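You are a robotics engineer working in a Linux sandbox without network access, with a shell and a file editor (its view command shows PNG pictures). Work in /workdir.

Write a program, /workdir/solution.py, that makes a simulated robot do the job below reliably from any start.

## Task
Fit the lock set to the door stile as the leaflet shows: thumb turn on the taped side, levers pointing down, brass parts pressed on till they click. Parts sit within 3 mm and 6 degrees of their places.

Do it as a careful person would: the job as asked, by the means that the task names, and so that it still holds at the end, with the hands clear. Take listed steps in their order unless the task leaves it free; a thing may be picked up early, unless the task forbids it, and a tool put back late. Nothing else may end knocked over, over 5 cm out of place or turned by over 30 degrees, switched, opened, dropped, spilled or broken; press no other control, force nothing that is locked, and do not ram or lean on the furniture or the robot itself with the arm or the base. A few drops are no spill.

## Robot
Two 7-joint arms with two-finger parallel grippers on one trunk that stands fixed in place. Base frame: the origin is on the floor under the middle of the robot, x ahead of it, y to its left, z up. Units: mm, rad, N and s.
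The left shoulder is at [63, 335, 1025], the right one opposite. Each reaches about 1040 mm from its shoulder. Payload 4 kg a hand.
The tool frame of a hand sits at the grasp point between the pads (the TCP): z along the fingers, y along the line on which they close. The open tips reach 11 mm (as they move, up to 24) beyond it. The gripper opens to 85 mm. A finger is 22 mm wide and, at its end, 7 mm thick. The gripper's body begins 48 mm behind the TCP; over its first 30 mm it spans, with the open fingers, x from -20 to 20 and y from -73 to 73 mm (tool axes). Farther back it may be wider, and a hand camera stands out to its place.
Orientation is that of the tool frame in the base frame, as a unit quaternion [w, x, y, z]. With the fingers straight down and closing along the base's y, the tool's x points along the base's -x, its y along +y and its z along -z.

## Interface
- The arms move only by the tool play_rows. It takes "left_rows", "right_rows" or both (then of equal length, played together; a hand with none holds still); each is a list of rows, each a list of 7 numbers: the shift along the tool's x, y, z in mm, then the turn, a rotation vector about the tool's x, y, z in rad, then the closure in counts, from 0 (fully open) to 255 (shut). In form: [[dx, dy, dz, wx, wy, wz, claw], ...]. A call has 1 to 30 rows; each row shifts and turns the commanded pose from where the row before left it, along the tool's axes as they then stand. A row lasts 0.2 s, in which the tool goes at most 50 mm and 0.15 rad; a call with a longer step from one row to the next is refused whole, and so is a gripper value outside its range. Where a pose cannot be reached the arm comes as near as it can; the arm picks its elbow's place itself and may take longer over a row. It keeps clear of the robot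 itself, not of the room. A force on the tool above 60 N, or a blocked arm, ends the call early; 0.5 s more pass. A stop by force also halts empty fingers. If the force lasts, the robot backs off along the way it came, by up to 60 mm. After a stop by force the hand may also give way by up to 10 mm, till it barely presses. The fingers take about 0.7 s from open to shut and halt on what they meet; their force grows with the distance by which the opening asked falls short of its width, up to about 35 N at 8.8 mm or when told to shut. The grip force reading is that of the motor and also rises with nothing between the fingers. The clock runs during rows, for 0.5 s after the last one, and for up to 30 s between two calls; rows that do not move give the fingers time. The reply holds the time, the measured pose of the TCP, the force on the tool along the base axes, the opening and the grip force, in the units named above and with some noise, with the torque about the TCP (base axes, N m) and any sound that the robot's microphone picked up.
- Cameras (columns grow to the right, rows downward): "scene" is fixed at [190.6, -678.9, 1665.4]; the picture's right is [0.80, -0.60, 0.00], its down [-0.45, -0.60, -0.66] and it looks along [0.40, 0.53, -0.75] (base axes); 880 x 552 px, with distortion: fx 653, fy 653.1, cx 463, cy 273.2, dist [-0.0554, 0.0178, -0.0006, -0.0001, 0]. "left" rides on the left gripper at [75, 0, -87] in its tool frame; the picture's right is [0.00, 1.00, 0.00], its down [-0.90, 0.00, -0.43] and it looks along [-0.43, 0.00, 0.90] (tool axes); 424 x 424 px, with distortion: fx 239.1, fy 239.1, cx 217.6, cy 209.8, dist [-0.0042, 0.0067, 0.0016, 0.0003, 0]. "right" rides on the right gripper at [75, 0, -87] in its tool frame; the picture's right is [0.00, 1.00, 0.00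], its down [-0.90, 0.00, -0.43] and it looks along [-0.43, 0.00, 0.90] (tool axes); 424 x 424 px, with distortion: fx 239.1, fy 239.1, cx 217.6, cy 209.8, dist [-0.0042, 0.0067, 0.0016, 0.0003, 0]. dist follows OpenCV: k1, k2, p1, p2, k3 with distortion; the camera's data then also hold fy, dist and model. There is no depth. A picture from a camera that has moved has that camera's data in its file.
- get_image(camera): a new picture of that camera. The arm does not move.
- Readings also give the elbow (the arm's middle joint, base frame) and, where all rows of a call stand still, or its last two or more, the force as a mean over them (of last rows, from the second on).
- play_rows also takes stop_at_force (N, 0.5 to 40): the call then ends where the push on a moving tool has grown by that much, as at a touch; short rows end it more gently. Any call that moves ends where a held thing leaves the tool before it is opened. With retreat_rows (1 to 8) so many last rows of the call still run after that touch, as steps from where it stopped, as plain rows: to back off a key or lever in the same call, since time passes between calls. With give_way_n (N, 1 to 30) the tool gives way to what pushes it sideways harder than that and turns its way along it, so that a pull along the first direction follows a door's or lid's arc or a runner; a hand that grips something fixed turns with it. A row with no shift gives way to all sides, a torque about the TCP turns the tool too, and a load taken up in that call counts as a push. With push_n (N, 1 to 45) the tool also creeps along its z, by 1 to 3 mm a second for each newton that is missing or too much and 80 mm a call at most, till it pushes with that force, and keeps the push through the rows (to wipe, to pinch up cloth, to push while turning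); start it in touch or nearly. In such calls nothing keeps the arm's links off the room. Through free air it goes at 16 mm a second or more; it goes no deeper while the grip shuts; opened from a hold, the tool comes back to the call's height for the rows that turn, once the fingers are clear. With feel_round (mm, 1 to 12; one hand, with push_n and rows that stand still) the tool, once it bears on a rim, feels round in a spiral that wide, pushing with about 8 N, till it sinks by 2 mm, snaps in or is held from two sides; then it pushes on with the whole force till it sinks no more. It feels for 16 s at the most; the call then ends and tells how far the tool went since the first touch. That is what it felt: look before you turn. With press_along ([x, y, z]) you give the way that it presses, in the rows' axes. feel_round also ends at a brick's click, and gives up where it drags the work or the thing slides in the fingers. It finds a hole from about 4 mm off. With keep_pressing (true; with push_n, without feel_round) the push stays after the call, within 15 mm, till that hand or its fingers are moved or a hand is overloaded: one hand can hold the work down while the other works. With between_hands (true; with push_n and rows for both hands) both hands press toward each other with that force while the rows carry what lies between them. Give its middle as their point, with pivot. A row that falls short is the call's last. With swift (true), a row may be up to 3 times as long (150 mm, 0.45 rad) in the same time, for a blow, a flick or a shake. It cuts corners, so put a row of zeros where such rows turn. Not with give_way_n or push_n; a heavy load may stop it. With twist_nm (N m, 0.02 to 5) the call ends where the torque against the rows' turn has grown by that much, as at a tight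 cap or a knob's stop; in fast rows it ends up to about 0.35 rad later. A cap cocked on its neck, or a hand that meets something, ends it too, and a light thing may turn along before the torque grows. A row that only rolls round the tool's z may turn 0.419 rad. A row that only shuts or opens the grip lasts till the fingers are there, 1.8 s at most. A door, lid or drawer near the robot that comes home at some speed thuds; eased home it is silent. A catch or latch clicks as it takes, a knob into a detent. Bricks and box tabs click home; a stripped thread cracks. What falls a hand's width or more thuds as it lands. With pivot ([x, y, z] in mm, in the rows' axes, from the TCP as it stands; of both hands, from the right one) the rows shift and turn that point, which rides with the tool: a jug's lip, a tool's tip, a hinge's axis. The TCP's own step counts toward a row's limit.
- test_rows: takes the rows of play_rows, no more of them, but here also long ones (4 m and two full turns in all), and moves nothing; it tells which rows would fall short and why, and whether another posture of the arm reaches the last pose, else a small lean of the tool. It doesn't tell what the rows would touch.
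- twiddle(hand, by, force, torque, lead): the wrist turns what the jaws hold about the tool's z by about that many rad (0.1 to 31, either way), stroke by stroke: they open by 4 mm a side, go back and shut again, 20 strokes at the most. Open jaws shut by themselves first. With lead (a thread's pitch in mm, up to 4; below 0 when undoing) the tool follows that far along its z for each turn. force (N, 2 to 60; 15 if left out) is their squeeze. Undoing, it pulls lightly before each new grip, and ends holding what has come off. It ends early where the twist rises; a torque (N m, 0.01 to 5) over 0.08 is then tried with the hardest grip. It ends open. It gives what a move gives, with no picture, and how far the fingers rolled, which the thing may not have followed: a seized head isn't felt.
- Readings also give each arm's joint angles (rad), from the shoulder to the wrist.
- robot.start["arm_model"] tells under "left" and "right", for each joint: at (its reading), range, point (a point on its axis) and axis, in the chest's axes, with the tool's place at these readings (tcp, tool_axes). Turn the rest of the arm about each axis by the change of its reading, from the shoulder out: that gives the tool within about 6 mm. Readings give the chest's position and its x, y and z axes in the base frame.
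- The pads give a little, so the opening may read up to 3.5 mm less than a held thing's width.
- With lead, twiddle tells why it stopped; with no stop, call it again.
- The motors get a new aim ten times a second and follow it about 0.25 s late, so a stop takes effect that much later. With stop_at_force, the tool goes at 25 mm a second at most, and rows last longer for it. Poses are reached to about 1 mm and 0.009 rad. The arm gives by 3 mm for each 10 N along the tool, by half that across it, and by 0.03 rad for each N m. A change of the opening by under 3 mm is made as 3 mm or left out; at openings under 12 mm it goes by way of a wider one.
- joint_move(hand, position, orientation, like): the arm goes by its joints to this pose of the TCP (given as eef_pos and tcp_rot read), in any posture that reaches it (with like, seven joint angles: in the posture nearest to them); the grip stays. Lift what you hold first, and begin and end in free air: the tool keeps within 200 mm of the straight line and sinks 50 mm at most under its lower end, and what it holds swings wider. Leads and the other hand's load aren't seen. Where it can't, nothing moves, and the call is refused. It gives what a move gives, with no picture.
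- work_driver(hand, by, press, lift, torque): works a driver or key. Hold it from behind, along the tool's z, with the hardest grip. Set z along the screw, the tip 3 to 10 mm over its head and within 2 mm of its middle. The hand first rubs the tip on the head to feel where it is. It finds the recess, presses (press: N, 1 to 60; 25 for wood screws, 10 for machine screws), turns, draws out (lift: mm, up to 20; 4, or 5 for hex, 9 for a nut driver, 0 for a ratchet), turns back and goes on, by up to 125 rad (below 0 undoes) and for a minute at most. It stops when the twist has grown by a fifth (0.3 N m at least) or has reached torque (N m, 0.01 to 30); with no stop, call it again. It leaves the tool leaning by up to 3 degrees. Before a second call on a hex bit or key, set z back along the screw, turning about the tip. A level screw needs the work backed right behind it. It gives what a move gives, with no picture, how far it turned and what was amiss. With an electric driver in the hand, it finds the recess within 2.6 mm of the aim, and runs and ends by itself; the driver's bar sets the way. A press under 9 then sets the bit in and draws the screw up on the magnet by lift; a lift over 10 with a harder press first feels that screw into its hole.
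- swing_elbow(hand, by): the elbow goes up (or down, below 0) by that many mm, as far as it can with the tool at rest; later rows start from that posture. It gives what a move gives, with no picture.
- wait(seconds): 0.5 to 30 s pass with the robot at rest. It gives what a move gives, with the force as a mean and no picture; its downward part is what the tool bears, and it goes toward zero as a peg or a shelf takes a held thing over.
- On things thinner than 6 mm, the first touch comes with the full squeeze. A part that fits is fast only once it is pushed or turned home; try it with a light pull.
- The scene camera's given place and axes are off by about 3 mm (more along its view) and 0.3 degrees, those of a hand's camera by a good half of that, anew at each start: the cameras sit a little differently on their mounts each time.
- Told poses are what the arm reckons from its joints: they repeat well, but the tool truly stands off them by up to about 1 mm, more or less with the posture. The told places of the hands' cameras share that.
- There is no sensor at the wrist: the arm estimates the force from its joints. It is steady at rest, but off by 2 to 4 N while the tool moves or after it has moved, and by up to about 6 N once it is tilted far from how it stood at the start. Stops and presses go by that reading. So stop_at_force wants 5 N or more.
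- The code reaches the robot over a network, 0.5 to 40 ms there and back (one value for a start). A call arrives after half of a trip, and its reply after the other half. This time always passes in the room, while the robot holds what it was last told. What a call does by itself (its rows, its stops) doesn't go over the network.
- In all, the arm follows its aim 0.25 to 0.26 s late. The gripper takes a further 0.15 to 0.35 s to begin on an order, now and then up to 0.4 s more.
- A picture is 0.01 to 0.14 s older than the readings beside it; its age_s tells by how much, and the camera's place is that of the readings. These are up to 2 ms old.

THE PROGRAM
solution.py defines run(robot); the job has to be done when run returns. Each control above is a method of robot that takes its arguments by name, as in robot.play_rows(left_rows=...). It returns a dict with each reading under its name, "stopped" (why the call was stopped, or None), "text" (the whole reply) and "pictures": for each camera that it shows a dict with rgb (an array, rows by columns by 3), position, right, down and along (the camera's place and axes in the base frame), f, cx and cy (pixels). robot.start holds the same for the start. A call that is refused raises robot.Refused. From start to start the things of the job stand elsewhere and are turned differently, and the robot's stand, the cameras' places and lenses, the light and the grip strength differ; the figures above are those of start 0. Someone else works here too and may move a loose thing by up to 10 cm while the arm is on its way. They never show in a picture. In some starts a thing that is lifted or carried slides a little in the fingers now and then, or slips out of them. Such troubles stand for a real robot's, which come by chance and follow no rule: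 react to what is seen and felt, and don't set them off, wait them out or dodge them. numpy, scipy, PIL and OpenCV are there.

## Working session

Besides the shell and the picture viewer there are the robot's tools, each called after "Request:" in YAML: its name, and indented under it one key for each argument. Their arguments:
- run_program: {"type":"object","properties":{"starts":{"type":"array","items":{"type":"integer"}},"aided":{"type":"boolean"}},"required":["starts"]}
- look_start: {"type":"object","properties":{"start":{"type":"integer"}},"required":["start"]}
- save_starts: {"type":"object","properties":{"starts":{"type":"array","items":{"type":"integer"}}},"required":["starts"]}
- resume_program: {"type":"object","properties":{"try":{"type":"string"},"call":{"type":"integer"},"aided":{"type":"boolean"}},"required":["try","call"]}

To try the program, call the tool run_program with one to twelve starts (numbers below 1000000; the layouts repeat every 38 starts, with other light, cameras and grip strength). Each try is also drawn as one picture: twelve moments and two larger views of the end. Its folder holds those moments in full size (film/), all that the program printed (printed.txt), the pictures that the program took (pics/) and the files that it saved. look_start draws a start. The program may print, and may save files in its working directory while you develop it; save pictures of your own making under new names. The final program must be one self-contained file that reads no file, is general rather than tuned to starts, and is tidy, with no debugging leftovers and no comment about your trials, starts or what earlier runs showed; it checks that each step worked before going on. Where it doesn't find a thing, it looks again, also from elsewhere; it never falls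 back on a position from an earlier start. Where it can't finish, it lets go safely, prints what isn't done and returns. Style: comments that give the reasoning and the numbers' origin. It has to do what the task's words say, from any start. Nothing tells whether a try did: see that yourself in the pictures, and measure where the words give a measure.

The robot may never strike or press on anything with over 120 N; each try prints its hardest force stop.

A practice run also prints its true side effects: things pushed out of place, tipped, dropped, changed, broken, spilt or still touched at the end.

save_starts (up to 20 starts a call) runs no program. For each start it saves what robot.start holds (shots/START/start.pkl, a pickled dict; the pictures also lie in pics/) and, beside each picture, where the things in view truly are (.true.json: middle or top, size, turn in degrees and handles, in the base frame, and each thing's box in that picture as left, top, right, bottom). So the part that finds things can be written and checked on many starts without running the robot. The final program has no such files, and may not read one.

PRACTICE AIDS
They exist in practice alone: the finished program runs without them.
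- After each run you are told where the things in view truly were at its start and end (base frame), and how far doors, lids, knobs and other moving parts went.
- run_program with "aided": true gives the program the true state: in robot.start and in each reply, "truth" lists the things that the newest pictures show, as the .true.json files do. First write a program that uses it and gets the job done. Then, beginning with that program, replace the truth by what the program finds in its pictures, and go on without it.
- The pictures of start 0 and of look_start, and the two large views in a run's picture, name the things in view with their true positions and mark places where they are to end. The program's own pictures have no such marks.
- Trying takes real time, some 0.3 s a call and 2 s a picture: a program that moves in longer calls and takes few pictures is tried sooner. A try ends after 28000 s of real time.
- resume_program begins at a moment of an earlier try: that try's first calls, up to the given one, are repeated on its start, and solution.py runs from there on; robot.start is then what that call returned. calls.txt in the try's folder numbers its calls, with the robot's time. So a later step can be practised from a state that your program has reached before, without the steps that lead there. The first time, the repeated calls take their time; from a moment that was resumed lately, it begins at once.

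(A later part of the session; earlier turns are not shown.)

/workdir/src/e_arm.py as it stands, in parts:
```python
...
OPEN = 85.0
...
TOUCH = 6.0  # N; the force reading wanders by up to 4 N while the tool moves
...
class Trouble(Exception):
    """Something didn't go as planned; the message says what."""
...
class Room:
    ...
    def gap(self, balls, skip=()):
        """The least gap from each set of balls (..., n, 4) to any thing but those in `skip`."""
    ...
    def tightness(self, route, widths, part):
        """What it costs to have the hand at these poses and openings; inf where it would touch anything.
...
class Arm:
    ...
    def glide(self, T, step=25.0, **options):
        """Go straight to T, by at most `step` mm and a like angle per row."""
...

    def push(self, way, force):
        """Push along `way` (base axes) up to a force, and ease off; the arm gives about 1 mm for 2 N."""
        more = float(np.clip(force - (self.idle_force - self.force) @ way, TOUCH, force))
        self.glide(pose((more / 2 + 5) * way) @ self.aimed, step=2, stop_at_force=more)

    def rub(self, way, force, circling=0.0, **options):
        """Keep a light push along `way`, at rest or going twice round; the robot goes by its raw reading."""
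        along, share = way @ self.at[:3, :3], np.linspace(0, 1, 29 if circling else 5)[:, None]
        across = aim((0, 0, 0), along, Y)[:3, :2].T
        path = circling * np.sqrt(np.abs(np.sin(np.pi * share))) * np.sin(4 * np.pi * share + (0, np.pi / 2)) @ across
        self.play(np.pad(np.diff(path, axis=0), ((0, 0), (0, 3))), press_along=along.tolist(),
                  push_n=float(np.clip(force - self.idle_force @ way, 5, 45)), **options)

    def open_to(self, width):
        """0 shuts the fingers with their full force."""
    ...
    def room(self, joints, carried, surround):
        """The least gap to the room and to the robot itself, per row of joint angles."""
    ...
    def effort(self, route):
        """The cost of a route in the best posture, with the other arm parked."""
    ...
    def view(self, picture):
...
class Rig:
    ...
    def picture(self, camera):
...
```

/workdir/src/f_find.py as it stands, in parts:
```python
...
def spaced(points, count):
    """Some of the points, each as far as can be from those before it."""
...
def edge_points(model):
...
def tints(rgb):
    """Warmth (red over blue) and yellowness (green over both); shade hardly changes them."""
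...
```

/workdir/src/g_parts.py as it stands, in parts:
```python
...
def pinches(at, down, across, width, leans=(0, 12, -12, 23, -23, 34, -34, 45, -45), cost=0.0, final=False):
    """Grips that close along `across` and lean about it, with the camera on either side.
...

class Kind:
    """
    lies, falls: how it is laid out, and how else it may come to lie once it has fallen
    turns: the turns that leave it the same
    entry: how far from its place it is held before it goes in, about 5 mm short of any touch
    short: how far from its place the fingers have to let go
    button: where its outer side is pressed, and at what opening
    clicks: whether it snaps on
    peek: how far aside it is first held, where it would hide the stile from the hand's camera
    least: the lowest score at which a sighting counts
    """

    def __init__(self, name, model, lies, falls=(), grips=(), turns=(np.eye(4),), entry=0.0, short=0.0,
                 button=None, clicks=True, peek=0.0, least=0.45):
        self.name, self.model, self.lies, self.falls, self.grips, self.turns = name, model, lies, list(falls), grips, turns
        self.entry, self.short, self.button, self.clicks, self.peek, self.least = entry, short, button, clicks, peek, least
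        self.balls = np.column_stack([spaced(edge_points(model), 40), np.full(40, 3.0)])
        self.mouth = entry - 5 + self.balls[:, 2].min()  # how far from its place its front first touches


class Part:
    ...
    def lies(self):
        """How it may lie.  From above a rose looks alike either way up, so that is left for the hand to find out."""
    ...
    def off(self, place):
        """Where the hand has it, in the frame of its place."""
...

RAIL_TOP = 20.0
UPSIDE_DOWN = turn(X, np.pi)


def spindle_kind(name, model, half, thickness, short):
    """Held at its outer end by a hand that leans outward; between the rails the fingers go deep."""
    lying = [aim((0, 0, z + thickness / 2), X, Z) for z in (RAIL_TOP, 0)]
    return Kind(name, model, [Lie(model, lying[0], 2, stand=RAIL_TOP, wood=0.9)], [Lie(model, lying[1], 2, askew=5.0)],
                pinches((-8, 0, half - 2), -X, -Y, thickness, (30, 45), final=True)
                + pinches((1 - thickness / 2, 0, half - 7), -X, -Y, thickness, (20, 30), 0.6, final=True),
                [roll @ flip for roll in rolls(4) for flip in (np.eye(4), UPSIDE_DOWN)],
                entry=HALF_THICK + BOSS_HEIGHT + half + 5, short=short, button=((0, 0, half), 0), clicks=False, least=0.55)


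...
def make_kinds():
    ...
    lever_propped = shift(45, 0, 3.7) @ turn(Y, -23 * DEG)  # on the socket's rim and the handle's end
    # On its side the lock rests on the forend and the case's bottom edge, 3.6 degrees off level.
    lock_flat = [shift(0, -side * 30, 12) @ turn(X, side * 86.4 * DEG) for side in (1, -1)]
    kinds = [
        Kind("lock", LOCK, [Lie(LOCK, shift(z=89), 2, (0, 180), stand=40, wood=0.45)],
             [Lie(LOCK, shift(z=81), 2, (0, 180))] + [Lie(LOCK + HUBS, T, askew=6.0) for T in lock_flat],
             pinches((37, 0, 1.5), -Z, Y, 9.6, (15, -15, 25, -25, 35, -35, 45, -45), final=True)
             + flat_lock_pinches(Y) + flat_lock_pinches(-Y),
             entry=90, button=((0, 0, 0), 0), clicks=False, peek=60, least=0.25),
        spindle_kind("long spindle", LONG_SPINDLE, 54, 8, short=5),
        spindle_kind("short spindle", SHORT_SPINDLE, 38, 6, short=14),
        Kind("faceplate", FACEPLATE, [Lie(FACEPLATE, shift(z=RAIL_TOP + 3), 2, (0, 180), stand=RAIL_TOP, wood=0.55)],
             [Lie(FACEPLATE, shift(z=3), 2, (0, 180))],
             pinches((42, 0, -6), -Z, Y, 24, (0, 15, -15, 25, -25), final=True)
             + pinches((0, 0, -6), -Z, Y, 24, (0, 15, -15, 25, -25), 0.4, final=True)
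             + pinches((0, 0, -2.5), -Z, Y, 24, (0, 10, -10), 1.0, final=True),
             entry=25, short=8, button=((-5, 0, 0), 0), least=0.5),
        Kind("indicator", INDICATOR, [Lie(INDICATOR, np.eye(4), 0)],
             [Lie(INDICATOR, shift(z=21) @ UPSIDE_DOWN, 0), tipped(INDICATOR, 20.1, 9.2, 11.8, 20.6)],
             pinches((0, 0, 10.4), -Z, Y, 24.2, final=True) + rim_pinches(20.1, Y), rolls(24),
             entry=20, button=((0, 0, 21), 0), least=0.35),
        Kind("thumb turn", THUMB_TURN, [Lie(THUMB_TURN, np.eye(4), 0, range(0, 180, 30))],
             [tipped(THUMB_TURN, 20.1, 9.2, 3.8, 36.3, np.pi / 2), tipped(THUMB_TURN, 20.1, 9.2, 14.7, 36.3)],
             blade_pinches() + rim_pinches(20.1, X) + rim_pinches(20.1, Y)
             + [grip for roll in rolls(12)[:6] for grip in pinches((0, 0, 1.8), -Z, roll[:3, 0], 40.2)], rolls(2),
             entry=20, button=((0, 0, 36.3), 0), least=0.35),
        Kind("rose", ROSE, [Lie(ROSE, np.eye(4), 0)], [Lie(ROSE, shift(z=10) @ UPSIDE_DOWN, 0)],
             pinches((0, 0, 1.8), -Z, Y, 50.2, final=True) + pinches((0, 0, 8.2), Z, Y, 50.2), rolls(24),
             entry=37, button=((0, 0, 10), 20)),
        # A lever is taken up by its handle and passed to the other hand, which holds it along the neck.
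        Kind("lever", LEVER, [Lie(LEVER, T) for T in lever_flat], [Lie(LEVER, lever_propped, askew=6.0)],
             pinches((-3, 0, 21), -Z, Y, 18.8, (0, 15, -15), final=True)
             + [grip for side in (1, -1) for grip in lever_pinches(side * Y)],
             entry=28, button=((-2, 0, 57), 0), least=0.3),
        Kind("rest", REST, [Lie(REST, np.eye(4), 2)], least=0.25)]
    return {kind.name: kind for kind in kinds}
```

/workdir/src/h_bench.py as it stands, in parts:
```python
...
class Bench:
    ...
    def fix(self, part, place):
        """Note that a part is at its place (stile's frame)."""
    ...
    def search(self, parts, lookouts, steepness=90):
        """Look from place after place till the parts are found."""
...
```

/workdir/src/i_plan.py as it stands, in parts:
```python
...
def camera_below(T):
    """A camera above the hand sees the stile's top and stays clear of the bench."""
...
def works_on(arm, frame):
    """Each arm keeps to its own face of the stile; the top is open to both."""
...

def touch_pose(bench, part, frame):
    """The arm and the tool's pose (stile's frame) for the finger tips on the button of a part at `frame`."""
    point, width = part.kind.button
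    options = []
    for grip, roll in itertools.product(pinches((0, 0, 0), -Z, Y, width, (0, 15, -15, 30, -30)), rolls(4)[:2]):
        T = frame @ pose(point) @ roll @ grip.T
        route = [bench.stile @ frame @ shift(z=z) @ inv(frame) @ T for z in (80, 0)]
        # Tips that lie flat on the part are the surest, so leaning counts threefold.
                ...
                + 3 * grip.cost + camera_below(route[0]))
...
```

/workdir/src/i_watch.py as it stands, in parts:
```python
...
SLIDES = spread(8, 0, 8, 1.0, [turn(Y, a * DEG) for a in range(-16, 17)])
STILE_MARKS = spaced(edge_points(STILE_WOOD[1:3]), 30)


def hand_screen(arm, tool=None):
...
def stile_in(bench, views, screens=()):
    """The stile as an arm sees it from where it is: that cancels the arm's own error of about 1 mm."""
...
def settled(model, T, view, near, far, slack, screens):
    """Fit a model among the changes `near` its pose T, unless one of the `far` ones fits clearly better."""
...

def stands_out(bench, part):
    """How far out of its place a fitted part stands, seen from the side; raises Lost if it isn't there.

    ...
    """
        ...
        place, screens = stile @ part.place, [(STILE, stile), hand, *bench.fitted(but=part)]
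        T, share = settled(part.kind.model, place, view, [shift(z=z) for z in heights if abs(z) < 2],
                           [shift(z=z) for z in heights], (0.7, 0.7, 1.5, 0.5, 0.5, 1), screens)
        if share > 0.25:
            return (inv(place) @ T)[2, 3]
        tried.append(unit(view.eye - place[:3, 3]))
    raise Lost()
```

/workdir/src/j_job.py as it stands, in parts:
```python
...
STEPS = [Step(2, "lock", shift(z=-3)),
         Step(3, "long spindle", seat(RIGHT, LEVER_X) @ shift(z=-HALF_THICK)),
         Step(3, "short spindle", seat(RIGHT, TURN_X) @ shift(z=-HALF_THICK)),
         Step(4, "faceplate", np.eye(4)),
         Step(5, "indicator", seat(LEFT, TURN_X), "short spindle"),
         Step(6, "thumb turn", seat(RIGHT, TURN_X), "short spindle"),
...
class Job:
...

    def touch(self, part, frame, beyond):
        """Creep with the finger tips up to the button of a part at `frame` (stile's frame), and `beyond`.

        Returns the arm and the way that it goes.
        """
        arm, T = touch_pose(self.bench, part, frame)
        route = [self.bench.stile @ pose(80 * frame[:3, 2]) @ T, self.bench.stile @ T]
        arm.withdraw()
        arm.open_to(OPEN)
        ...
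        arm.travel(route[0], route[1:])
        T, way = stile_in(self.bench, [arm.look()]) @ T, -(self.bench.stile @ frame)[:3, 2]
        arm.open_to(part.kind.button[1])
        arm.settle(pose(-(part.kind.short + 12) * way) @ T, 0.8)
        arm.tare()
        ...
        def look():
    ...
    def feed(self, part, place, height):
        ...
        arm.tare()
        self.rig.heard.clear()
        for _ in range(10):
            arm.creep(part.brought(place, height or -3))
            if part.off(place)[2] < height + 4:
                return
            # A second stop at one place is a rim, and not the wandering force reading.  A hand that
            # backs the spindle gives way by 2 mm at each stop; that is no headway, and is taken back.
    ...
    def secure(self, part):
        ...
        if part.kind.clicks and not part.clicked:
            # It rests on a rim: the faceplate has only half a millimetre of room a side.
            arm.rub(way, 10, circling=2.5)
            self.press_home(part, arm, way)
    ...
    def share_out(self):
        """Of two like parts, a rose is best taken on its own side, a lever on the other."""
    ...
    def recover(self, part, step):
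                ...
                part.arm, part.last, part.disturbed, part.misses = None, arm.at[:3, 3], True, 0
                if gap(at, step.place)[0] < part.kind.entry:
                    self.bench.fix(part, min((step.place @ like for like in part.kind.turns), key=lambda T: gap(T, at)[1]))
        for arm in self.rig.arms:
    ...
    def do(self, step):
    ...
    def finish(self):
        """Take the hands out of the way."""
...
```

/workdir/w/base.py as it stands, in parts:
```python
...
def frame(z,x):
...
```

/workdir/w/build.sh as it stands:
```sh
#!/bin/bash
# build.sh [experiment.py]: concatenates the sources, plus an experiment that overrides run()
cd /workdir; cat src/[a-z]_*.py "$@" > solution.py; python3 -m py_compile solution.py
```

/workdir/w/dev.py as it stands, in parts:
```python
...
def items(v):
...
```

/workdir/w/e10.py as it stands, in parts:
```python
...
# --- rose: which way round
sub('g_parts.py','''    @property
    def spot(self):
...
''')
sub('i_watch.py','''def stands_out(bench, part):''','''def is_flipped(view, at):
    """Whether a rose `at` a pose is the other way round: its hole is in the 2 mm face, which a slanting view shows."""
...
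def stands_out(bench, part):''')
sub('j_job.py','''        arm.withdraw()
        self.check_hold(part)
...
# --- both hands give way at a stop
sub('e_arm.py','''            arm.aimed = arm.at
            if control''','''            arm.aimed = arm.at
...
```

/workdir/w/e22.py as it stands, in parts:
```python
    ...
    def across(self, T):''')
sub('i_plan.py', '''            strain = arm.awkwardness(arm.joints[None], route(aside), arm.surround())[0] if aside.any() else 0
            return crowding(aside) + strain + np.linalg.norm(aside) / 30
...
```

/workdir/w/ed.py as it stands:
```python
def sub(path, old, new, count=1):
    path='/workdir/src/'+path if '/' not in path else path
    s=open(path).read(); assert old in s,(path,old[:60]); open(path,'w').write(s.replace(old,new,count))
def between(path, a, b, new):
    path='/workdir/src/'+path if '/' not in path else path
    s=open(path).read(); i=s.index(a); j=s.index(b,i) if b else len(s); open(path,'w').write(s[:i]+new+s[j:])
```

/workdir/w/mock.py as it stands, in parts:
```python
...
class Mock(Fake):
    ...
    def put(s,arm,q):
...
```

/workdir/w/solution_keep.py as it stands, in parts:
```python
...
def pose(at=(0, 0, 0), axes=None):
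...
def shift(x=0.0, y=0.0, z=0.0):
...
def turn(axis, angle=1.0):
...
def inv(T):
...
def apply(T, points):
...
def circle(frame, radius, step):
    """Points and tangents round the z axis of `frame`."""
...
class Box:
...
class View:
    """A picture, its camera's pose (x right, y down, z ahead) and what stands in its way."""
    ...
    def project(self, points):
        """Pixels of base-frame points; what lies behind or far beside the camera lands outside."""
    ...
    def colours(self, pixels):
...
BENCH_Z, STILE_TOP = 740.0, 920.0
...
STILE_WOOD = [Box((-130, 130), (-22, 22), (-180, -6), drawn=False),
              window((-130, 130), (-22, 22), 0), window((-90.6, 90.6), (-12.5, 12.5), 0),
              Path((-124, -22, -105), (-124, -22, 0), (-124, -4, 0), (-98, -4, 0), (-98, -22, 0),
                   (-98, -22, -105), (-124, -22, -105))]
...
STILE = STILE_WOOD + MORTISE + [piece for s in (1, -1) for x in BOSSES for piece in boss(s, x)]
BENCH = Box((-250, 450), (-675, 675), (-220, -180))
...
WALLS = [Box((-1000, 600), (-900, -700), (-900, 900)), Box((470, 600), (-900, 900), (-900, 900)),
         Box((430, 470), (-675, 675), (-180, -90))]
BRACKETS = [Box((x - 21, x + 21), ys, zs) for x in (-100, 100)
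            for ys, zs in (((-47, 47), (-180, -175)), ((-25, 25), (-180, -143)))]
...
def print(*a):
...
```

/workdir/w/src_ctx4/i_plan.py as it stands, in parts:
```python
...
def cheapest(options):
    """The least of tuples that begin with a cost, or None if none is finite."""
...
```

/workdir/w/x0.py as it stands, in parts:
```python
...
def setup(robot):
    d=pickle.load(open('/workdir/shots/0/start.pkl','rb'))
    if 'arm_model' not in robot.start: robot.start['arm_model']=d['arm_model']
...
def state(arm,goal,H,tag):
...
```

```bash
cd /workdir/w; cat > e1.py <<'EOF'
from ed import *
sub('g_parts.py','''class Kind:
''','''def buttons(at, width=0, closing=(Y, -X)):
    """Ways to set the finger tips down on a part's outer side."""
    return [grip for across in closing for grip in pinches(at, -Z, across, width, (0, 15, -15, 30, -30))]


class Kind:
''')
sub('g_parts.py','    button: where its outer side is pressed, and at what opening\n','    buttons: how it is pressed home\n')
sub('g_parts.py','button=None,','buttons=(),')
sub('g_parts.py','self.entry, self.short, self.button, self.clicks, self.peek, self.least = entry, short, button, clicks, peek, least','self.entry, self.short, self.buttons, self.clicks, self.peek, self.least = entry, short, buttons, clicks, peek, least')
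sub('g_parts.py','button=((0, 0, half), 0)','buttons=buttons((0, 0, half))')
sub('g_parts.py','button=((0, 0, 0), 0)','buttons=buttons((0, 0, 0))')
sub('g_parts.py','button=((-5, 0, 0), 0)','buttons=buttons((-5, 0, 0))')
sub('g_parts.py','button=((0, 0, 21), 0)','buttons=buttons((0, 0, 21))')
sub('g_parts.py','button=((0, 0, 36.3), 0)','buttons=buttons((0, 0, 36.3))')
sub('g_parts.py','button=((0, 0, 10), 20)','buttons=buttons((0, 0, 10), 20)')
sub('g_parts.py','button=((-2, 0, 57), 0)','buttons=buttons((-2, 0, 57))')
sub('g_parts.py','''RAIL_TOP = 20.0
UPSIDE_DOWN = turn(X, np.pi)
''','''RAIL_TOP = 20.0
UPSIDE_DOWN = turn(X, np.pi)
# Finger tips on the stile's top, 6 mm to either side of the faceplate and between latch and bolt.
ASTRIDE = buttons((-2.5, 0, 1), 36, [Y])
''')
between('i_plan.py','def touch_pose',None,'''def touch_pose(bench, part, frame, ways):
    """The arm and the one of some ways in which it best sets its finger tips on a part at `frame` (stile's frame)."""
    options = []
    for button in ways:
        route = [bench.stile @ frame @ shift(z=z) @ button.T for z in (80, 0)]
        # Tips that lie flat on the part are the surest, so leaning counts threefold.
        cost = (bench.room.tightness(route[1:], [button.width], part) + bench.room.tightness(route[:1], [OPEN], part)
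                + 3 * button.cost + camera_below(route[0]))
        options += [(cost + arm.effort(route) + 0.2 * gap(arm.at, route[0])[1] + 0.5 * (gap(arm.at, route[0])[0] > 200), arm, button)
                    for arm in bench.rig.arms if works_on(arm, frame) and np.isfinite(cost)]
    if not cheapest(options):
        raise Trouble(f"no hand can press on the {part.kind.name}")
    return cheapest(options)[1:]
''')
sub('j_job.py','''    def touch(self, part, frame, beyond):
        """Creep with the finger tips up to the button of a part at `frame` (stile's frame), and `beyond`.

        Returns the arm and the way that it goes.
        """
        arm, T = touch_pose(self.bench, part, frame)
        route = [self.bench.stile @ pose(80 * frame[:3, 2]) @ T, self.bench.stile @ T]
''','''    def touch(self, part, frame, beyond, ways=None):
        """Creep with the finger tips up to a part at `frame` (stile's frame), and `beyond`.

        Returns the arm and the way that it goes.
        """
        arm, button = touch_pose(self.bench, part, frame, ways or part.kind.buttons)
        route = [self.bench.stile @ frame @ shift(z=z) @ button.T for z in (80, 0)]
''')
sub('j_job.py','''        T, way = stile_in(self.bench, [arm.look()]) @ T, -(self.bench.stile @ frame)[:3, 2]
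        arm.open_to(part.kind.button[1])
''','''        T, way = stile_in(self.bench, [arm.look()]) @ frame @ button.T, -(self.bench.stile @ frame)[:3, 2]
        arm.open_to(button.width)
''')
sub('j_job.py','''        self.rig.heard.clear()
        # A spindle that has gone in too far''','''        self.rig.heard.clear()
        if silent and part.pressed and part.kind.name == "faceplate":
            # With half a millimetre of room a side, it may rest on the recess's rim: nudge it from both sides.
            arm, way = self.touch(part, part.place, 5, ASTRIDE)
            arm.rub(way, 5, circling=8)
        # A spindle that has gone in too far''')
sub('j_job.py','''            # It rests on a rim: the faceplate has only half a millimetre of room a side.
''','''            # It rests on a rim, off which circling tips may drag it.
''')
sub('j_job.py','''                if gap(at, step.place)[0] < part.kind.entry:
''','''                # What slips on its way in may stay there; only the lock falls far enough into its place to thud.
                if gap(at, step.place)[0] < part.kind.entry and (step.kind == "lock" or "thud" not in self.rig.heard):
''')
sub('i_watch.py','''def stands_out(bench, part):''','''def is_brass(view, at):
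    """Whether a disc `at` a pose would be where brass shows (yellowness 0.4 or more), and not the like boss (0)."""
    probes = apply(at, circle(shift(z=5), 16, 4)[0])
    return np.percentile(tints(view.colours(view.project(probes[None])))[..., 1], 75) > 0.2


def stands_out(bench, part):''')
sub('i_watch.py','''        T, share = settled(part.kind.model, place, view, [shift(z=z) for z in heights if abs(z) < 2],
                           [shift(z=z) for z in heights], (0.7, 0.7, 1.5, 0.5, 0.5, 1), screens)
        if share > 0.25:
            return (inv(place) @ T)[2, 3]
''','''        far = [shift(z=z) for z in heights if part.kind.name not in DISCS or is_brass(view, place @ shift(z=z))]
        if far:
            near = [change for change in far if abs(change[2, 3]) < 2] or far
            T, share = settled(part.kind.model, place, view, near, far, (0.7, 0.7, 1.5, 0.5, 0.5, 1), screens)
            if share > 0.25:
                return (inv(place) @ T)[2, 3]
''')
sub('i_watch.py','''STILE_MARKS = spaced(edge_points(STILE_WOOD[1:3]), 30)
''','''STILE_MARKS = spaced(edge_points(STILE_WOOD[1:3]), 30)
DISCS = ("rose", "indicator", "thumb turn")
''')
EOF
python e1.py; cat mock.py | head -60; python - <<'EOF'
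import pickle,numpy as np
for st in (526,537):
    v=pickle.load(open(f'/workdir/runs/050_start{st}/views.pkl','rb'))
    print(st,len(v),v[-1]['n'],v[-1]['stile'][:3,3], [(p[0],p[3] is not None) for p in v[-1]['parts']])
EOF
grep -n "secure\|stands_out" ../runs/050_start537/log.txt | tail -12 | cut -c1-120
```

```text
# kinematic mock: whole job without vision, to catch planning errors
import p1, dev, sys, time
from dev import *
class Mock(Fake):
    def bind(s,job): s.job=job; s.rig=job.rig; s.cmd={a.name:a.at for a in s.rig.arms}; s.t=0; s.n=0; s.low=1e9; s.want=None
    def out(s,heard=None): r=s.rig.reading; r['stopped']=None; r['heard']=heard; r['time']=s.t; s.n+=1; return r
    def put(s,arm,q):
        a=arm.aimed; setj(arm,q); arm.aimed=a
    def play_rows(s,left_rows=None,right_rows=None,**o):
        arm=s.rig.arms[0 if left_rows else 1]; rows=left_rows or right_rows
        for r in rows:
            assert np.linalg.norm(r[:3])<=50 and np.linalg.norm(r[3:6])<=.15
            s.cmd[arm.name]=T=s.cmd[arm.name]@shift(*r[:3])@turn(r[3:6])
            q,ok=arm.follow(arm.joints[None],T)
            if not ok[0]: print('   !! row falls short',arm.name,T[:3,3],q[0])
            s.put(arm,q[0]); s.t+=.2
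        s.t+=.5; w=85*(1-rows[-1][6]/255)
        if rows[-1][6]==255: w=s.want.get(arm.name,0) if s.want else 0
        s.rig.reading[arm.name+'_gripper_width']=w
        return s.out('snap' if o.get('stop_at_force',0)>19 else None)
    def joint_move(s,hand,position,orientation,like):
        arm=s.rig.arms[hand=='right']
        if len(arm.load): P=arm.chain(np.linspace(arm.joints,like,12))[2][:,:3,3]; s.high=max(getattr(s,'high',0),P[:,2].max()); s.over=max(getattr(s,'over',-999),s.rig.room.overhang(P).max()); s.carry=getattr(s,'carry',0)+3*np.abs(arm.joints-like).max()
        if len(arm.load) and os.environ.get('H') and (P[:,2].max()>1130 or s.rig.room.overhang(P).max()>0): print('  high',[p.kind.name for p in s.job.bench.parts if p.arm is arm],hand,arm.joints.round(1),'->',np.round(like,1),P[0].round(),P[-1].round(),'top %.0f over %.0f'%(P[:,2].max(),s.rig.room.overhang(P).max()))
        pass; s.t+=3*np.abs(arm.joints-like).max()+.5; s.put(arm,np.array(like)); s.cmd[hand]=qpose(position,orientation); return s.out()
    def get_image(s,camera):
        arm=s.rig.arms[camera=='right']; C=arm.at@MOUNT; p=dict(s.start0['pictures'][camera]); p.update(position=C[:3,3],right=C[:3,0],along=C[:3,2]); return {'pictures':{camera:p}}
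dev.fit=lambda m,T,*a,**k:(T,.6); dev.scan=lambda m,T,*a,**k:T
Bench.refresh=lambda *a,**k:None
_g=Job.grasp
def g(s,part,arm,grip,at): s.rig.robot.want[arm.name]=grip.width; _g(s,part,arm,grip,at)
Job.grasp=g
_l=Job.let_go
def l(s,arm,w): s.rig.robot.want[arm.name]=0; _l(s,arm,w)
Job.let_go=l
_w=dev.watch
def w(bench,arm,part,at,merit,tools):
    _w(bench,arm,part,at,merit,tools); e=(arm.at@arm.mount)[:3,3]; m=apply(at,part.kind.balls[:,:3]).mean(0)
    if os.environ.get('V') or merit(unit(e-m))<.6: print('   watch',arm.name,part.kind.name,'held' if part.arm else 'fitted','merit %.2f'%merit(unit(e-m)),unit(e-m))
dev.watch=w
p1.Fake=Mock
for st in map(int,sys.argv[1:]):
    t=time.time(); job=p1.layout(st); r=job.rig.robot; r.start0=dict(r.start); r.bind(job); r.want={}
    for a in job.rig.arms: r.put(a,a.joints); a.aimed=a.haven=a.at; r.cmd[a.name]=a.at
    job.share_out()
    try:
        while job.next_step():
            s=job.next_step()
            if job.parts[s].at is None: job.bench.fix(job.parts[s],s.place); job.parts[s].done=True; continue
            job.do(s)
        for a in job.rig.arms: a.park()
    except Trouble as e: print('STOP',e)
    print(st,'sim %.0f calls %d cpu %.0f high %.0f over %.0f carry %.0f'%(r.t,r.n,time.time()-t,r.high,r.over,r.carry),flush=True)
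526 105 832 [620.74551105  51.39616809 921.02892357] [('lock', True), ('long spindle', True), ('short spindle', True), ('faceplate', True), ('indicator', True), ('thumb turn', True), ('rose', True), ('lever', True), ('rest', False), ('rose', True), ('lever', True)]
537 112 867 [621.3929348   -1.01568744 921.12773387] [('lock', True), ('long spindle', True), ('short spindle', True), ('faceplate', True), ('indicator', True), ('thumb turn', True), ('rose', True), ('lever', True), ('rest', False), ('rose', True), ('lever', True)]
342: 504   777  secure 
345: 507   781   stands_out pic66 0.2 [0.65, 0.65] ([659.0, -41.0, 863.0], -9.0, 90)
377: 575   890  secure 
380: 580   897   stands_out pic75 1.5 [0.4, 0.41] ([581.0, 29.0, 863.0], 0.0, 90)
388: 595   917  secure 
391: 599   924   stands_out pic77 0.4 [0.52, 0.52] ([581.0, 27.0, 863.0], 0.0, 90)
435: 679  1047  secure 
438: 685  1059   stands_out pic89 -0.1 [0.74, 0.74] ([581.0, -27.0, 863.0], -180.0, 90)
511: 793  1234  secure 
514: 797  1240   stands_out pic102 1.5 [0.74, 0.62] ([581.0, -61.0, 818.0], 179.0, 90)
549: 864  1351  secure 
552: 867  1354   stands_out pic111 -0.1 [0.75, 0.75] ([581.0, 61.0, 818.0], -1.0, 90)
```

```bash
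cd /workdir/w; cat > mkvar.py <<'EOF'
# mkvar.py RUN START CALL STEPINDEX 'extra code' : var.py that rebuilds the job's state as of the last view before CALL
import sys,pickle,numpy as np
run,st,call,idx=sys.argv[1],sys.argv[2],int(sys.argv[3]),int(sys.argv[4]); extra=sys.argv[5] if len(sys.argv)>5 else ''
V=pickle.load(open(f'/workdir/runs/{run}_start{st}/views.pkl','rb'))
after=[v for v in V if v['n']>call][0]
mounts={v['arm']:(np.linalg.inv(v['tool'])@v['frame']).tolist() for v in V}
S=pickle.load(open('/workdir/shots/0/start.pkl','rb'))
parts=[(n,None if a is None else a.tolist(),None if p is None else p.tolist()) for n,a,h,p in after['parts']]
open('var.py','w').write(f'''
def _run(robot):
    robot.start.setdefault("arm_model", {S["arm_model"]!r})
    job = Job(robot); b = job.bench; b.stile = np.array({after["stile"].tolist()})
    for arm in job.rig.arms:
        arm.mount = np.array({mounts}[arm.name]); arm.told_mount = inv(arm.at) @ View(job.rig.picture(arm.name)).frame
        arm.claw = 254 if arm.width < 1 else int(round(255 * (1 - arm.width / OPEN)))
    b.room.put("fixed", STILE + BRACKETS + WALLS, b.stile)
    b.room.put("bench", [Box((-2000, 2000), (-2000, 2000), (0, BENCH_Z))], np.eye(4))
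    b.room.top = apply(b.stile, (BENCH.low + BENCH.high) / 2)[:2], (BENCH.high - BENCH.low)[:2] / 2
    for part, (n, at, place) in zip(b.parts, {parts}):
        if place is not None: b.fix(part, np.array(place))
        elif at is not None: part.at = np.array(at); part.lie = part.kind.lies[0]; b.room.put(part, part.kind.model, part.at)
    job.share_out()
    for step in STEPS[:{idx}]: job.parts[step].done = True
    step = STEPS[{idx}]; part = job.parts[step]
    {extra}
    job.do(step); print(part.done, part.clicked); job.finish()
''')
EOF
python mkvar.py 050 526 275 3 'part.pressed = True; part.misses = 1'; ./build.sh w/log.py w/var.py; sed -n '/======== faceplate/,/END/p' ../runs/050_start537/log.txt | grep -v "sight" | sed -n 14,30p | cut -c1-150; python mock.py 3 2>&1 | tail -3
```

```text
 266   417   held_pose pic37 w24.2 off [3.  0.  1.1] [ 0.  -0.1 -0. ] [0.55, 0.55] err [ 0.   0.5 -0.6] tilt 0/0
 271   420   held_pose pic39 w24.2 off [3.2 0.  1. ] [ 0.  -0.1 -0. ] [0.6, 0.6] err [ 0.2 -0.4 -0.4] tilt 0/0
 281   430   tare -> [-3.   1.2 -0.3] [ 0.5  0.8 24.9] [ 0.  -0.2 -0.5] F[0. 0. 0.] w24.2 [('l', 1.0), ('s', -1.0)]
 282   431   creep -> False [-0.   0.9  7.1] [ 0.  -0.2 -0.5] F[1.3 0.2 0.5] w24.2 [('l', 1.0), ('s', -1.0)]
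 285   435  secure 
 287   437   travel -> right [ 614.   -1. 1027.] q[ 0.6  0.7  0.   1.   0.2  1.3 -0.6]
 293   444   tare -> [-1.6  2.2  0.9] right at [612.4   0.5 965.8] F[0. 0. 0.] w0.0
 294   445   creep -> False right at [612.1   0.1 947.7] F[-2.2 -2.1  5.2] w0.0
 295   448   push -> 24 right at [612.2  -0.1 947. ] F[-5.4 -4.9 21.4] w0.0
 296   450   push -> 38 right at [612.   -0.5 947.7] F[-2.1 -2.1  1.3] w0.0
 297   456   rub -> 10 {'circling': 2.5} right at [612.8  -0.3 947.3] F[-1.9 -2.4  9.9] w0.0
 298   458   push -> 24 right at [612.4  -0.1 947.8] F[-1.9 -1.4  2.6] w0.0
 299   461   push -> 38 right at [612.3  -0.2 946.9] F[-7.  -5.3 28.1] w0.0
 300   463  secure 
 301   464   travel -> left [655. 188. 936.] q[-0.5  1.6 -1.3  0.8 -0.1  1.6  2.5]
 303   465   stands_out pic41 0.9 [0.65, 0.65] ([620.0, 1.0, 921.0], -90.0, 5)
 305   468   travel -> right [ 614.   -1. 1027.] q[ 0.6  0.7  0.   1.   0.2  1.3 -0.6]
STOP the indicator couldn't be fitted
3 sim 1275 calls 777 cpu 63 high 1090 over -110 carry 134
```

Request:
resume_program:
  try: "050_start526"
  call: 275
  aided: true

```text
start 526: the program ran to its end; ended at 506 s after 42 calls; force stops 0; side effects: none; picture: runs/051_start526/film.png
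truly, at the start (base frame, mm): mortise lock middle [683.0, 410.0, 799.0], turned -69.0 degrees; long spindle middle [614.0, -368.0, 764.0], turned -111.0 degrees; short spindle middle [558.0, -347.0, 763.0], turned -111.0 degrees; lock faceplate middle [670.0, -389.0, 761.0], turned -21.0 degrees; lever rose middle [459.0, 324.0, 745.0], turned 8.0 degrees; lever rose middle [796.0, 188.0, 745.0], turned -81.0 degrees; red indicator middle [572.0, 155.0, 750.0], turned -60.0 degrees; thumb turn middle [758.0, -90.0, 758.0], turned -12.0 degrees; door lever middle [583.0, 255.0, 749.0], turned -179.0 degrees; door lever middle [610.0, -85.0, 749.0], turned 157.0 degrees
truly, at the end (base frame, mm): mortise lock middle [620.0, 50.0, 887.0], turned -90.0 degrees; long spindle middle [581.0, 49.0, 863.0], turned 90.0 degrees; short spindle middle [659.0, 50.0, 863.0], turned 90.0 degrees; lock faceplate middle [620.0, 50.0, 919.0], turned -90.0 degrees; lever rose middle [459.0, 324.0, 745.0], turned 8.0 degrees; lever rose middle [796.0, 188.0, 745.0], turned -81.0 degrees; red indicator middle [572.0, 155.0, 750.0], turned -60.0 degrees; thumb turn middle [758.0, -90.0, 758.0], turned -12.0 degrees; door lever middle [583.0, 255.0, 749.0], turned -179.0 degrees; door lever middle [610.0, -85.0, 749.0], turned 157.0 degrees
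[40] True True
time 506.4 calls 42 cpu 3
```

```bash
cd /workdir/w; grep -v sight ../runs/051_start526/log.txt | cut -c1-140 | head -30; sed -i 's/^Bench.refresh=lambda/dev.is_brass=lambda *a:True\nBench.refresh=lambda/' mock.py; python mock.py 3 2>&1 | tail -2; python mkvar.py 050 537 300 3 'part.pressed = True; part.misses = 1'; ./build.sh w/log.py w/var.py
```

```text
   2   443 do ======== faceplate cpu 2
   2   443  secure 
   3   446   travel -> left [623. 242. 922.] q[-0.8  1.5 -1.   1.2 -0.4  1.3  2.1]
   5   447   stands_out pic0 2.9 [0.55, 0.55] ([620.0, 51.0, 921.0], -90.0, 5)
   7   449   travel -> right [ 616.   51. 1027.] q[ 0.9  0.8  0.7  0.8 -0.4  1.4 -0.4]
  20   462   tare -> [-2.5 -0.8  1.2] right at [616.2  50.  966.7] F[0. 0. 0.] w36.3
  21   463   creep -> False right at [616.4  49.5 945.2] F[-0.4  1.3  4.3] w36.3
  22   470   rub -> 5 {'circling': 8} right at [616.1  51.9 945.3] F[1.  2.4 5. ] w37.0
  25   474   travel -> right [ 613.   51. 1027.] q[ 0.9  0.8  0.7  0.8 -0.4  1.4 -0.4]
  33   482   tare -> [-1.   0.6  0.6] right at [613.2  49.6 966.4] F[0. 0. 0.] w0.0
  34   483   creep -> False right at [613.2  50.  947.3] F[ 0.9 -1.5  5.9] w0.0
  35   486   push -> 24 right at [613.1  50.2 947.4] F[ 0.9 -0.7  2.5] w0.0
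  36   489    # right play_rows snap None
  36   489   push -> 38 right at [612.9  50.3 945.9] F[-6.9 -5.  29.4] w0.0
  37   491  secure 
  38   492   travel -> left [623. 242. 922.] q[-0.8  1.5 -1.   1.2 -0.4  1.3  2.1]
  40   493   stands_out pic3 0.6 [0.79, 0.79] ([620.0, 50.0, 919.0], -90.0, 0)
  40   493 PRINT True True
  41   497 travel -> left [ 380.  390. 1150.] q[-1.4  0.2 -1.5  1.5  0.2  1.6  2.5]
  42   506 travel -> right [ 380. -390. 1150.] q[-1.4  0.2 -1.5  1.5  0.2  1.6  2.6]
  42   506 END [('mortise lock', [620.0, 50.0, 887.0]), ('long spindle', [581.0, 49.0, 863.0]), ('short spindle', [659.0, 50.0, 863.0]), ('l
3 sim 961 calls 547 cpu 50 high 1090 over -64 carry 97
```

Request:
resume_program:
  try: "050_start537"
  call: 300
  aided: true

```text
start 537: the program ran to its end; ended at 581 s after 77 calls; force stops 0; side effects: none; picture: runs/052_start537/film.png
truly, at the start (base frame, mm): mortise lock middle [694.0, 382.0, 799.0], turned -57.0 degrees; long spindle middle [646.0, -396.0, 764.0], turned -109.0 degrees; short spindle middle [590.0, -376.0, 763.0], turned -109.0 degrees; lock faceplate middle [703.0, -416.0, 761.0], turned -19.0 degrees; lever rose middle [441.0, 56.0, 745.0], turned -131.0 degrees; lever rose middle [595.0, 84.0, 745.0], turned 12.0 degrees; red indicator middle [473.0, 189.0, 750.0], turned -153.0 degrees; thumb turn middle [806.0, -55.0, 758.0], turned -34.0 degrees; door lever middle [664.0, 214.0, 749.0], turned -147.0 degrees; door lever middle [630.0, -230.0, 749.0], turned 148.0 degrees
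truly, at the end (base frame, mm): mortise lock middle [620.0, 0.0, 887.0], turned -90.0 degrees; long spindle middle [581.0, 1.0, 863.0], turned 90.0 degrees; short spindle middle [659.0, -1.0, 863.0], turned 90.0 degrees; lock faceplate middle [620.0, 0.0, 919.0], turned -90.0 degrees; lever rose middle [441.0, 56.0, 745.0], turned -131.0 degrees; lever rose middle [595.0, 84.0, 745.0], turned 12.0 degrees; red indicator middle [473.0, 189.0, 750.0], turned -153.0 degrees; thumb turn middle [806.0, -55.0, 758.0], turned -34.0 degrees; door lever middle [664.0, 214.0, 749.0], turned -147.0 degrees; door lever middle [630.0, -230.0, 749.0], turned 148.0 degrees
[75] True True
time 580.6 calls 77 cpu 3
```

```bash
cd /workdir/w; grep -v "sight\|travel" ../runs/052_start537/log.txt | cut -c1-120 | head -32
```

```text
   2   463 do ======== faceplate cpu 2
   2   463  secure 
   5   466   stands_out pic0 0.9 [0.67, 0.67] ([620.0, 1.0, 921.0], -90.0, 5)
  20   482   tare -> [-2.3  0.3  0.3] right at [615.9  -0.1 966.3] F[0. 0. 0.] w35.9
  21   484   creep -> False right at [615.5   0.1 944.9] F[-1.8  1.1  4. ] w35.9
  22   490   rub -> 5 {'circling': 8} right at [614.3   2.3 945. ] F[-0.4  3.4  4.4] w35.9
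  38   507   tare -> [-2.4  1.1  0.9] right at [612.9  -0.1 967.2] F[0. 0. 0.] w0.0
  39   509   creep -> False right at [613.4   0.  947.9] F[-1.1 -0.4  5.1] w0.0
  40   511   push -> 24 right at [613.5  -0.1 946.9] F[-4.8 -3.4 20.8] w0.0
  41   513   push -> 38 right at [613.3  -0.2 947.7] F[-1.7 -1.1  3.1] w0.0
  42   519   rub -> 10 {'circling': 2.5} right at [613.6  -0.2 947.2] F[-1.6 -2.1  9.4] w0.0
  43   521   push -> 24 right at [613.1  -0.3 947.8] F[-0.9 -0.6  2.1] w0.0
  44   524   push -> 38 right at [613.2  -0.4 947. ] F[-6.8 -6.6 27.6] w0.0
  45   526  secure 
  48   528   stands_out pic3 0.9 [0.69, 0.69] ([620.0, 1.0, 921.0], -90.0, 5)
  57   538   tare -> [-1.9  1.9  0.9] right at [616.3   0.2 967.2] F[0. 0. 0.] w36.3
  58   540   creep -> False right at [616.1   0.1 945. ] F[-1.2 -1.3  4. ] w36.3
  59   546   rub -> 5 {'circling': 8} right at [615.6   2.5 944.7] F[-0.6  0.9  3.7] w36.7
  68   556   tare -> [-1.7  0.9 -0.3] right at [612.9  -0.2 966.8] F[0. 0. 0.] w0.0
  69   558   creep -> False right at [613.    0.1 946.9] F[-1.  -0.8  5.3] w0.0
  70   560   push -> 24 right at [613.1   0.3 946.5] F[-4.5 -3.  21.5] w0.0
  71   562    # right play_rows snap stopped in row 7 (right hand): the force on the tool changed by as much as was aske
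  71   562   push -> 38 right at [612.8   0.1 946.2] F[-0.9 -0.2  3.1] w0.0
  72   564  secure 
  75   566   stands_out pic6 -0.1 [0.6, 0.6] ([620.0, 0.0, 919.0], -90.0, 0)
  75   566 PRINT True True
  77   581 END [('mortise lock', [620.0, 0.0, 887.0]), ('long spindle', [581.0, 1.0, 863.0]), ('short spindle', [659.0, 
```

```bash
cd /workdir/runs; python - <<'EOF'
import glob,re,collections
import numpy as np
res=collections.defaultdict(list)
for f in sorted(glob.glob('050_start*/log.txt')):
    step=None; snap=False
    for l in open(f):
        if '========' in l: step=l.split('========')[1].split('cpu')[0].strip()
        if 'snap' in l: snap=True
        m=re.search(r'push -> (\d+).*F\[([^\]]*)\]',l)
        if m:
            F=np.linalg.norm([float(x) for x in m.group(2).split()])
            res[step,m.group(1)].append('%d%s'%(F,'*' if snap else '')); snap=False
for k,v in sorted(res.items()): print(k,' '.join(v))
EOF
```

```text
('faceplate', '24') 2* 5 4 2 2 22 3 23 2 1* 2* 22 3 2 3 3 4 22 3 23 2 22 2* 1* 3* 3*
('faceplate', '38') 32 31 32 31 3 31 3 29 3 29 31 31 31 31 3 30 3* 32* 35*
('indicator', '24') 1* 4* 2* 4* 3* 3* 3* 21* 3* 1* 1* 1*
('left lever', '24') 1* 2* 2* 2* 5* 0* 2* 4* 0* 0* 4* 1*
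('left rose', '24') 3 4* 21 1* 1 1* 0 3* 4 1* 2 2* 3 1* 21 4* 3 4* 2* 4 2* 4 0*
('left rose', '38') 6 3 4 4 5 3 2 6 3 4 5
('lock', '10') 4 3 1 3 2 2 2 2 3 4 4 1
('right lever', '24') 20 19* 1* 19 3 17 17* 20 20* 21* 23 17
('right lever', '38') 24* 25* 4* 26* 26* 26* 22*
('right rose', '24') 3 1* 22* 3 2 4 3 3 3 2 1 1 1* 1* 19 2* 2 1* 3 1* 5* 4 0* 3* 20*
('right rose', '38') 3 4 4 3 4 4 2 3 2 4 1 4 2 4
('thumb turn', '24') 4* 1* 1* 23* 2* 22* 0* 3* 24* 1* 2* 0*
```

```bash
cd /workdir/w; cat > e2.py <<'EOF'
from ed import *
between('e_arm.py','    def push(self','    def rub(self','''    def push(self, way, force):
        """Push along `way` (base axes) up to a force, and ease off.

        The arm gives 0.5 to 0.8 mm for each N; a held part gets the lesser, as it may slide in the pads.
        """
        more = float(np.clip(force - (self.idle_force - self.force) @ way, TOUCH, force))
        self.glide(pose(((0.5 if len(self.load) else 0.8) * more + 5) * way) @ self.aimed, step=2, stop_at_force=more)

''')
sub('j_job.py','arm.rub(way, 5, circling=8)','arm.rub(way, 7, circling=9.5)')
sub('j_job.py','''it may rest on the recess's rim: nudge it from both sides.
''','''it may rest on the recess's rim: nudge it from both sides.
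            # Of the circle, 6 mm take a finger to its edge and 2 mm are lost to friction.
''')
EOF
python e2.py; ./build.sh w/log.py w/var.py
```

```text
(no output)
```

Request:
resume_program:
  try: "050_start537"
  call: 300
  aided: true

```text
start 537: the program ran to its end; ended at 528 s after 42 calls; force stops 0; side effects: none; picture: runs/053_start537/film.png
truly, at the start (base frame, mm): mortise lock middle [694.0, 382.0, 799.0], turned -57.0 degrees; long spindle middle [646.0, -396.0, 764.0], turned -109.0 degrees; short spindle middle [590.0, -376.0, 763.0], turned -109.0 degrees; lock faceplate middle [703.0, -416.0, 761.0], turned -19.0 degrees; lever rose middle [441.0, 56.0, 745.0], turned -131.0 degrees; lever rose middle [595.0, 84.0, 745.0], turned 12.0 degrees; red indicator middle [473.0, 189.0, 750.0], turned -153.0 degrees; thumb turn middle [806.0, -55.0, 758.0], turned -34.0 degrees; door lever middle [664.0, 214.0, 749.0], turned -147.0 degrees; door lever middle [630.0, -230.0, 749.0], turned 148.0 degrees
truly, at the end (base frame, mm): mortise lock middle [620.0, 0.0, 887.0], turned -90.0 degrees; long spindle middle [581.0, 1.0, 863.0], turned 90.0 degrees; short spindle middle [659.0, -1.0, 863.0], turned 90.0 degrees; lock faceplate middle [620.0, 0.0, 919.0], turned -90.0 degrees; lever rose middle [441.0, 56.0, 745.0], turned -131.0 degrees; lever rose middle [595.0, 84.0, 745.0], turned 12.0 degrees; red indicator middle [473.0, 189.0, 750.0], turned -153.0 degrees; thumb turn middle [806.0, -55.0, 758.0], turned -34.0 degrees; door lever middle [664.0, 214.0, 749.0], turned -147.0 degrees; door lever middle [630.0, -230.0, 749.0], turned 148.0 degrees
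[40] True True
time 528.4 calls 42 cpu 3
```

```bash
cd /workdir/w; grep -v "sight\|travel" ../runs/053_start537/log.txt | cut -c1-120 | head -32
```

```text
   2   463 do ======== faceplate cpu 2
   2   463  secure 
   5   466   stands_out pic0 0.9 [0.66, 0.66] ([620.0, 1.0, 921.0], -90.0, 5)
  15   477   tare -> [-1.   1.3  0.3] right at [616.2   0.3 966.9] F[0. 0. 0.] w35.9
  16   479   creep -> False right at [616.4   0.3 944.8] F[-1.4 -1.2  4.2] w35.9
  17   485   rub -> 7 {'circling': 9.5} right at [616.    2.8 944.8] F[-2.3  1.2  6. ] w35.9
  33   503   tare -> [-1.6  1.   0.4] right at [613.4   0.4 967.3] F[0. 0. 0.] w0.0
  34   504   creep -> False right at [613.2   0.6 946.9] F[-2.  -0.7  5.2] w0.0
  35   507   push -> 24 right at [613.3   0.5 947. ] F[-2.9  0.3  3.4] w0.0
  36   510    # right play_rows snap stopped in row 15 (right hand): the force on the tool changed by as much as was ask
  36   510   push -> 38 right at [613.2   0.4 945.8] F[-2.4  0.   3.9] w0.0
  37   512  secure 
  40   514   stands_out pic3 -0.2 [0.62, 0.62] ([620.0, 0.0, 919.0], -90.0, 0)
  40   514 PRINT True True
  42   528 END [('mortise lock', [620.0, 0.0, 887.0]), ('long spindle', [581.0, 1.0, 863.0]), ('short spindle', [659.0, 
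```

```bash
cd /workdir; w/build.sh w/log.py
```

```text
(no output)
```

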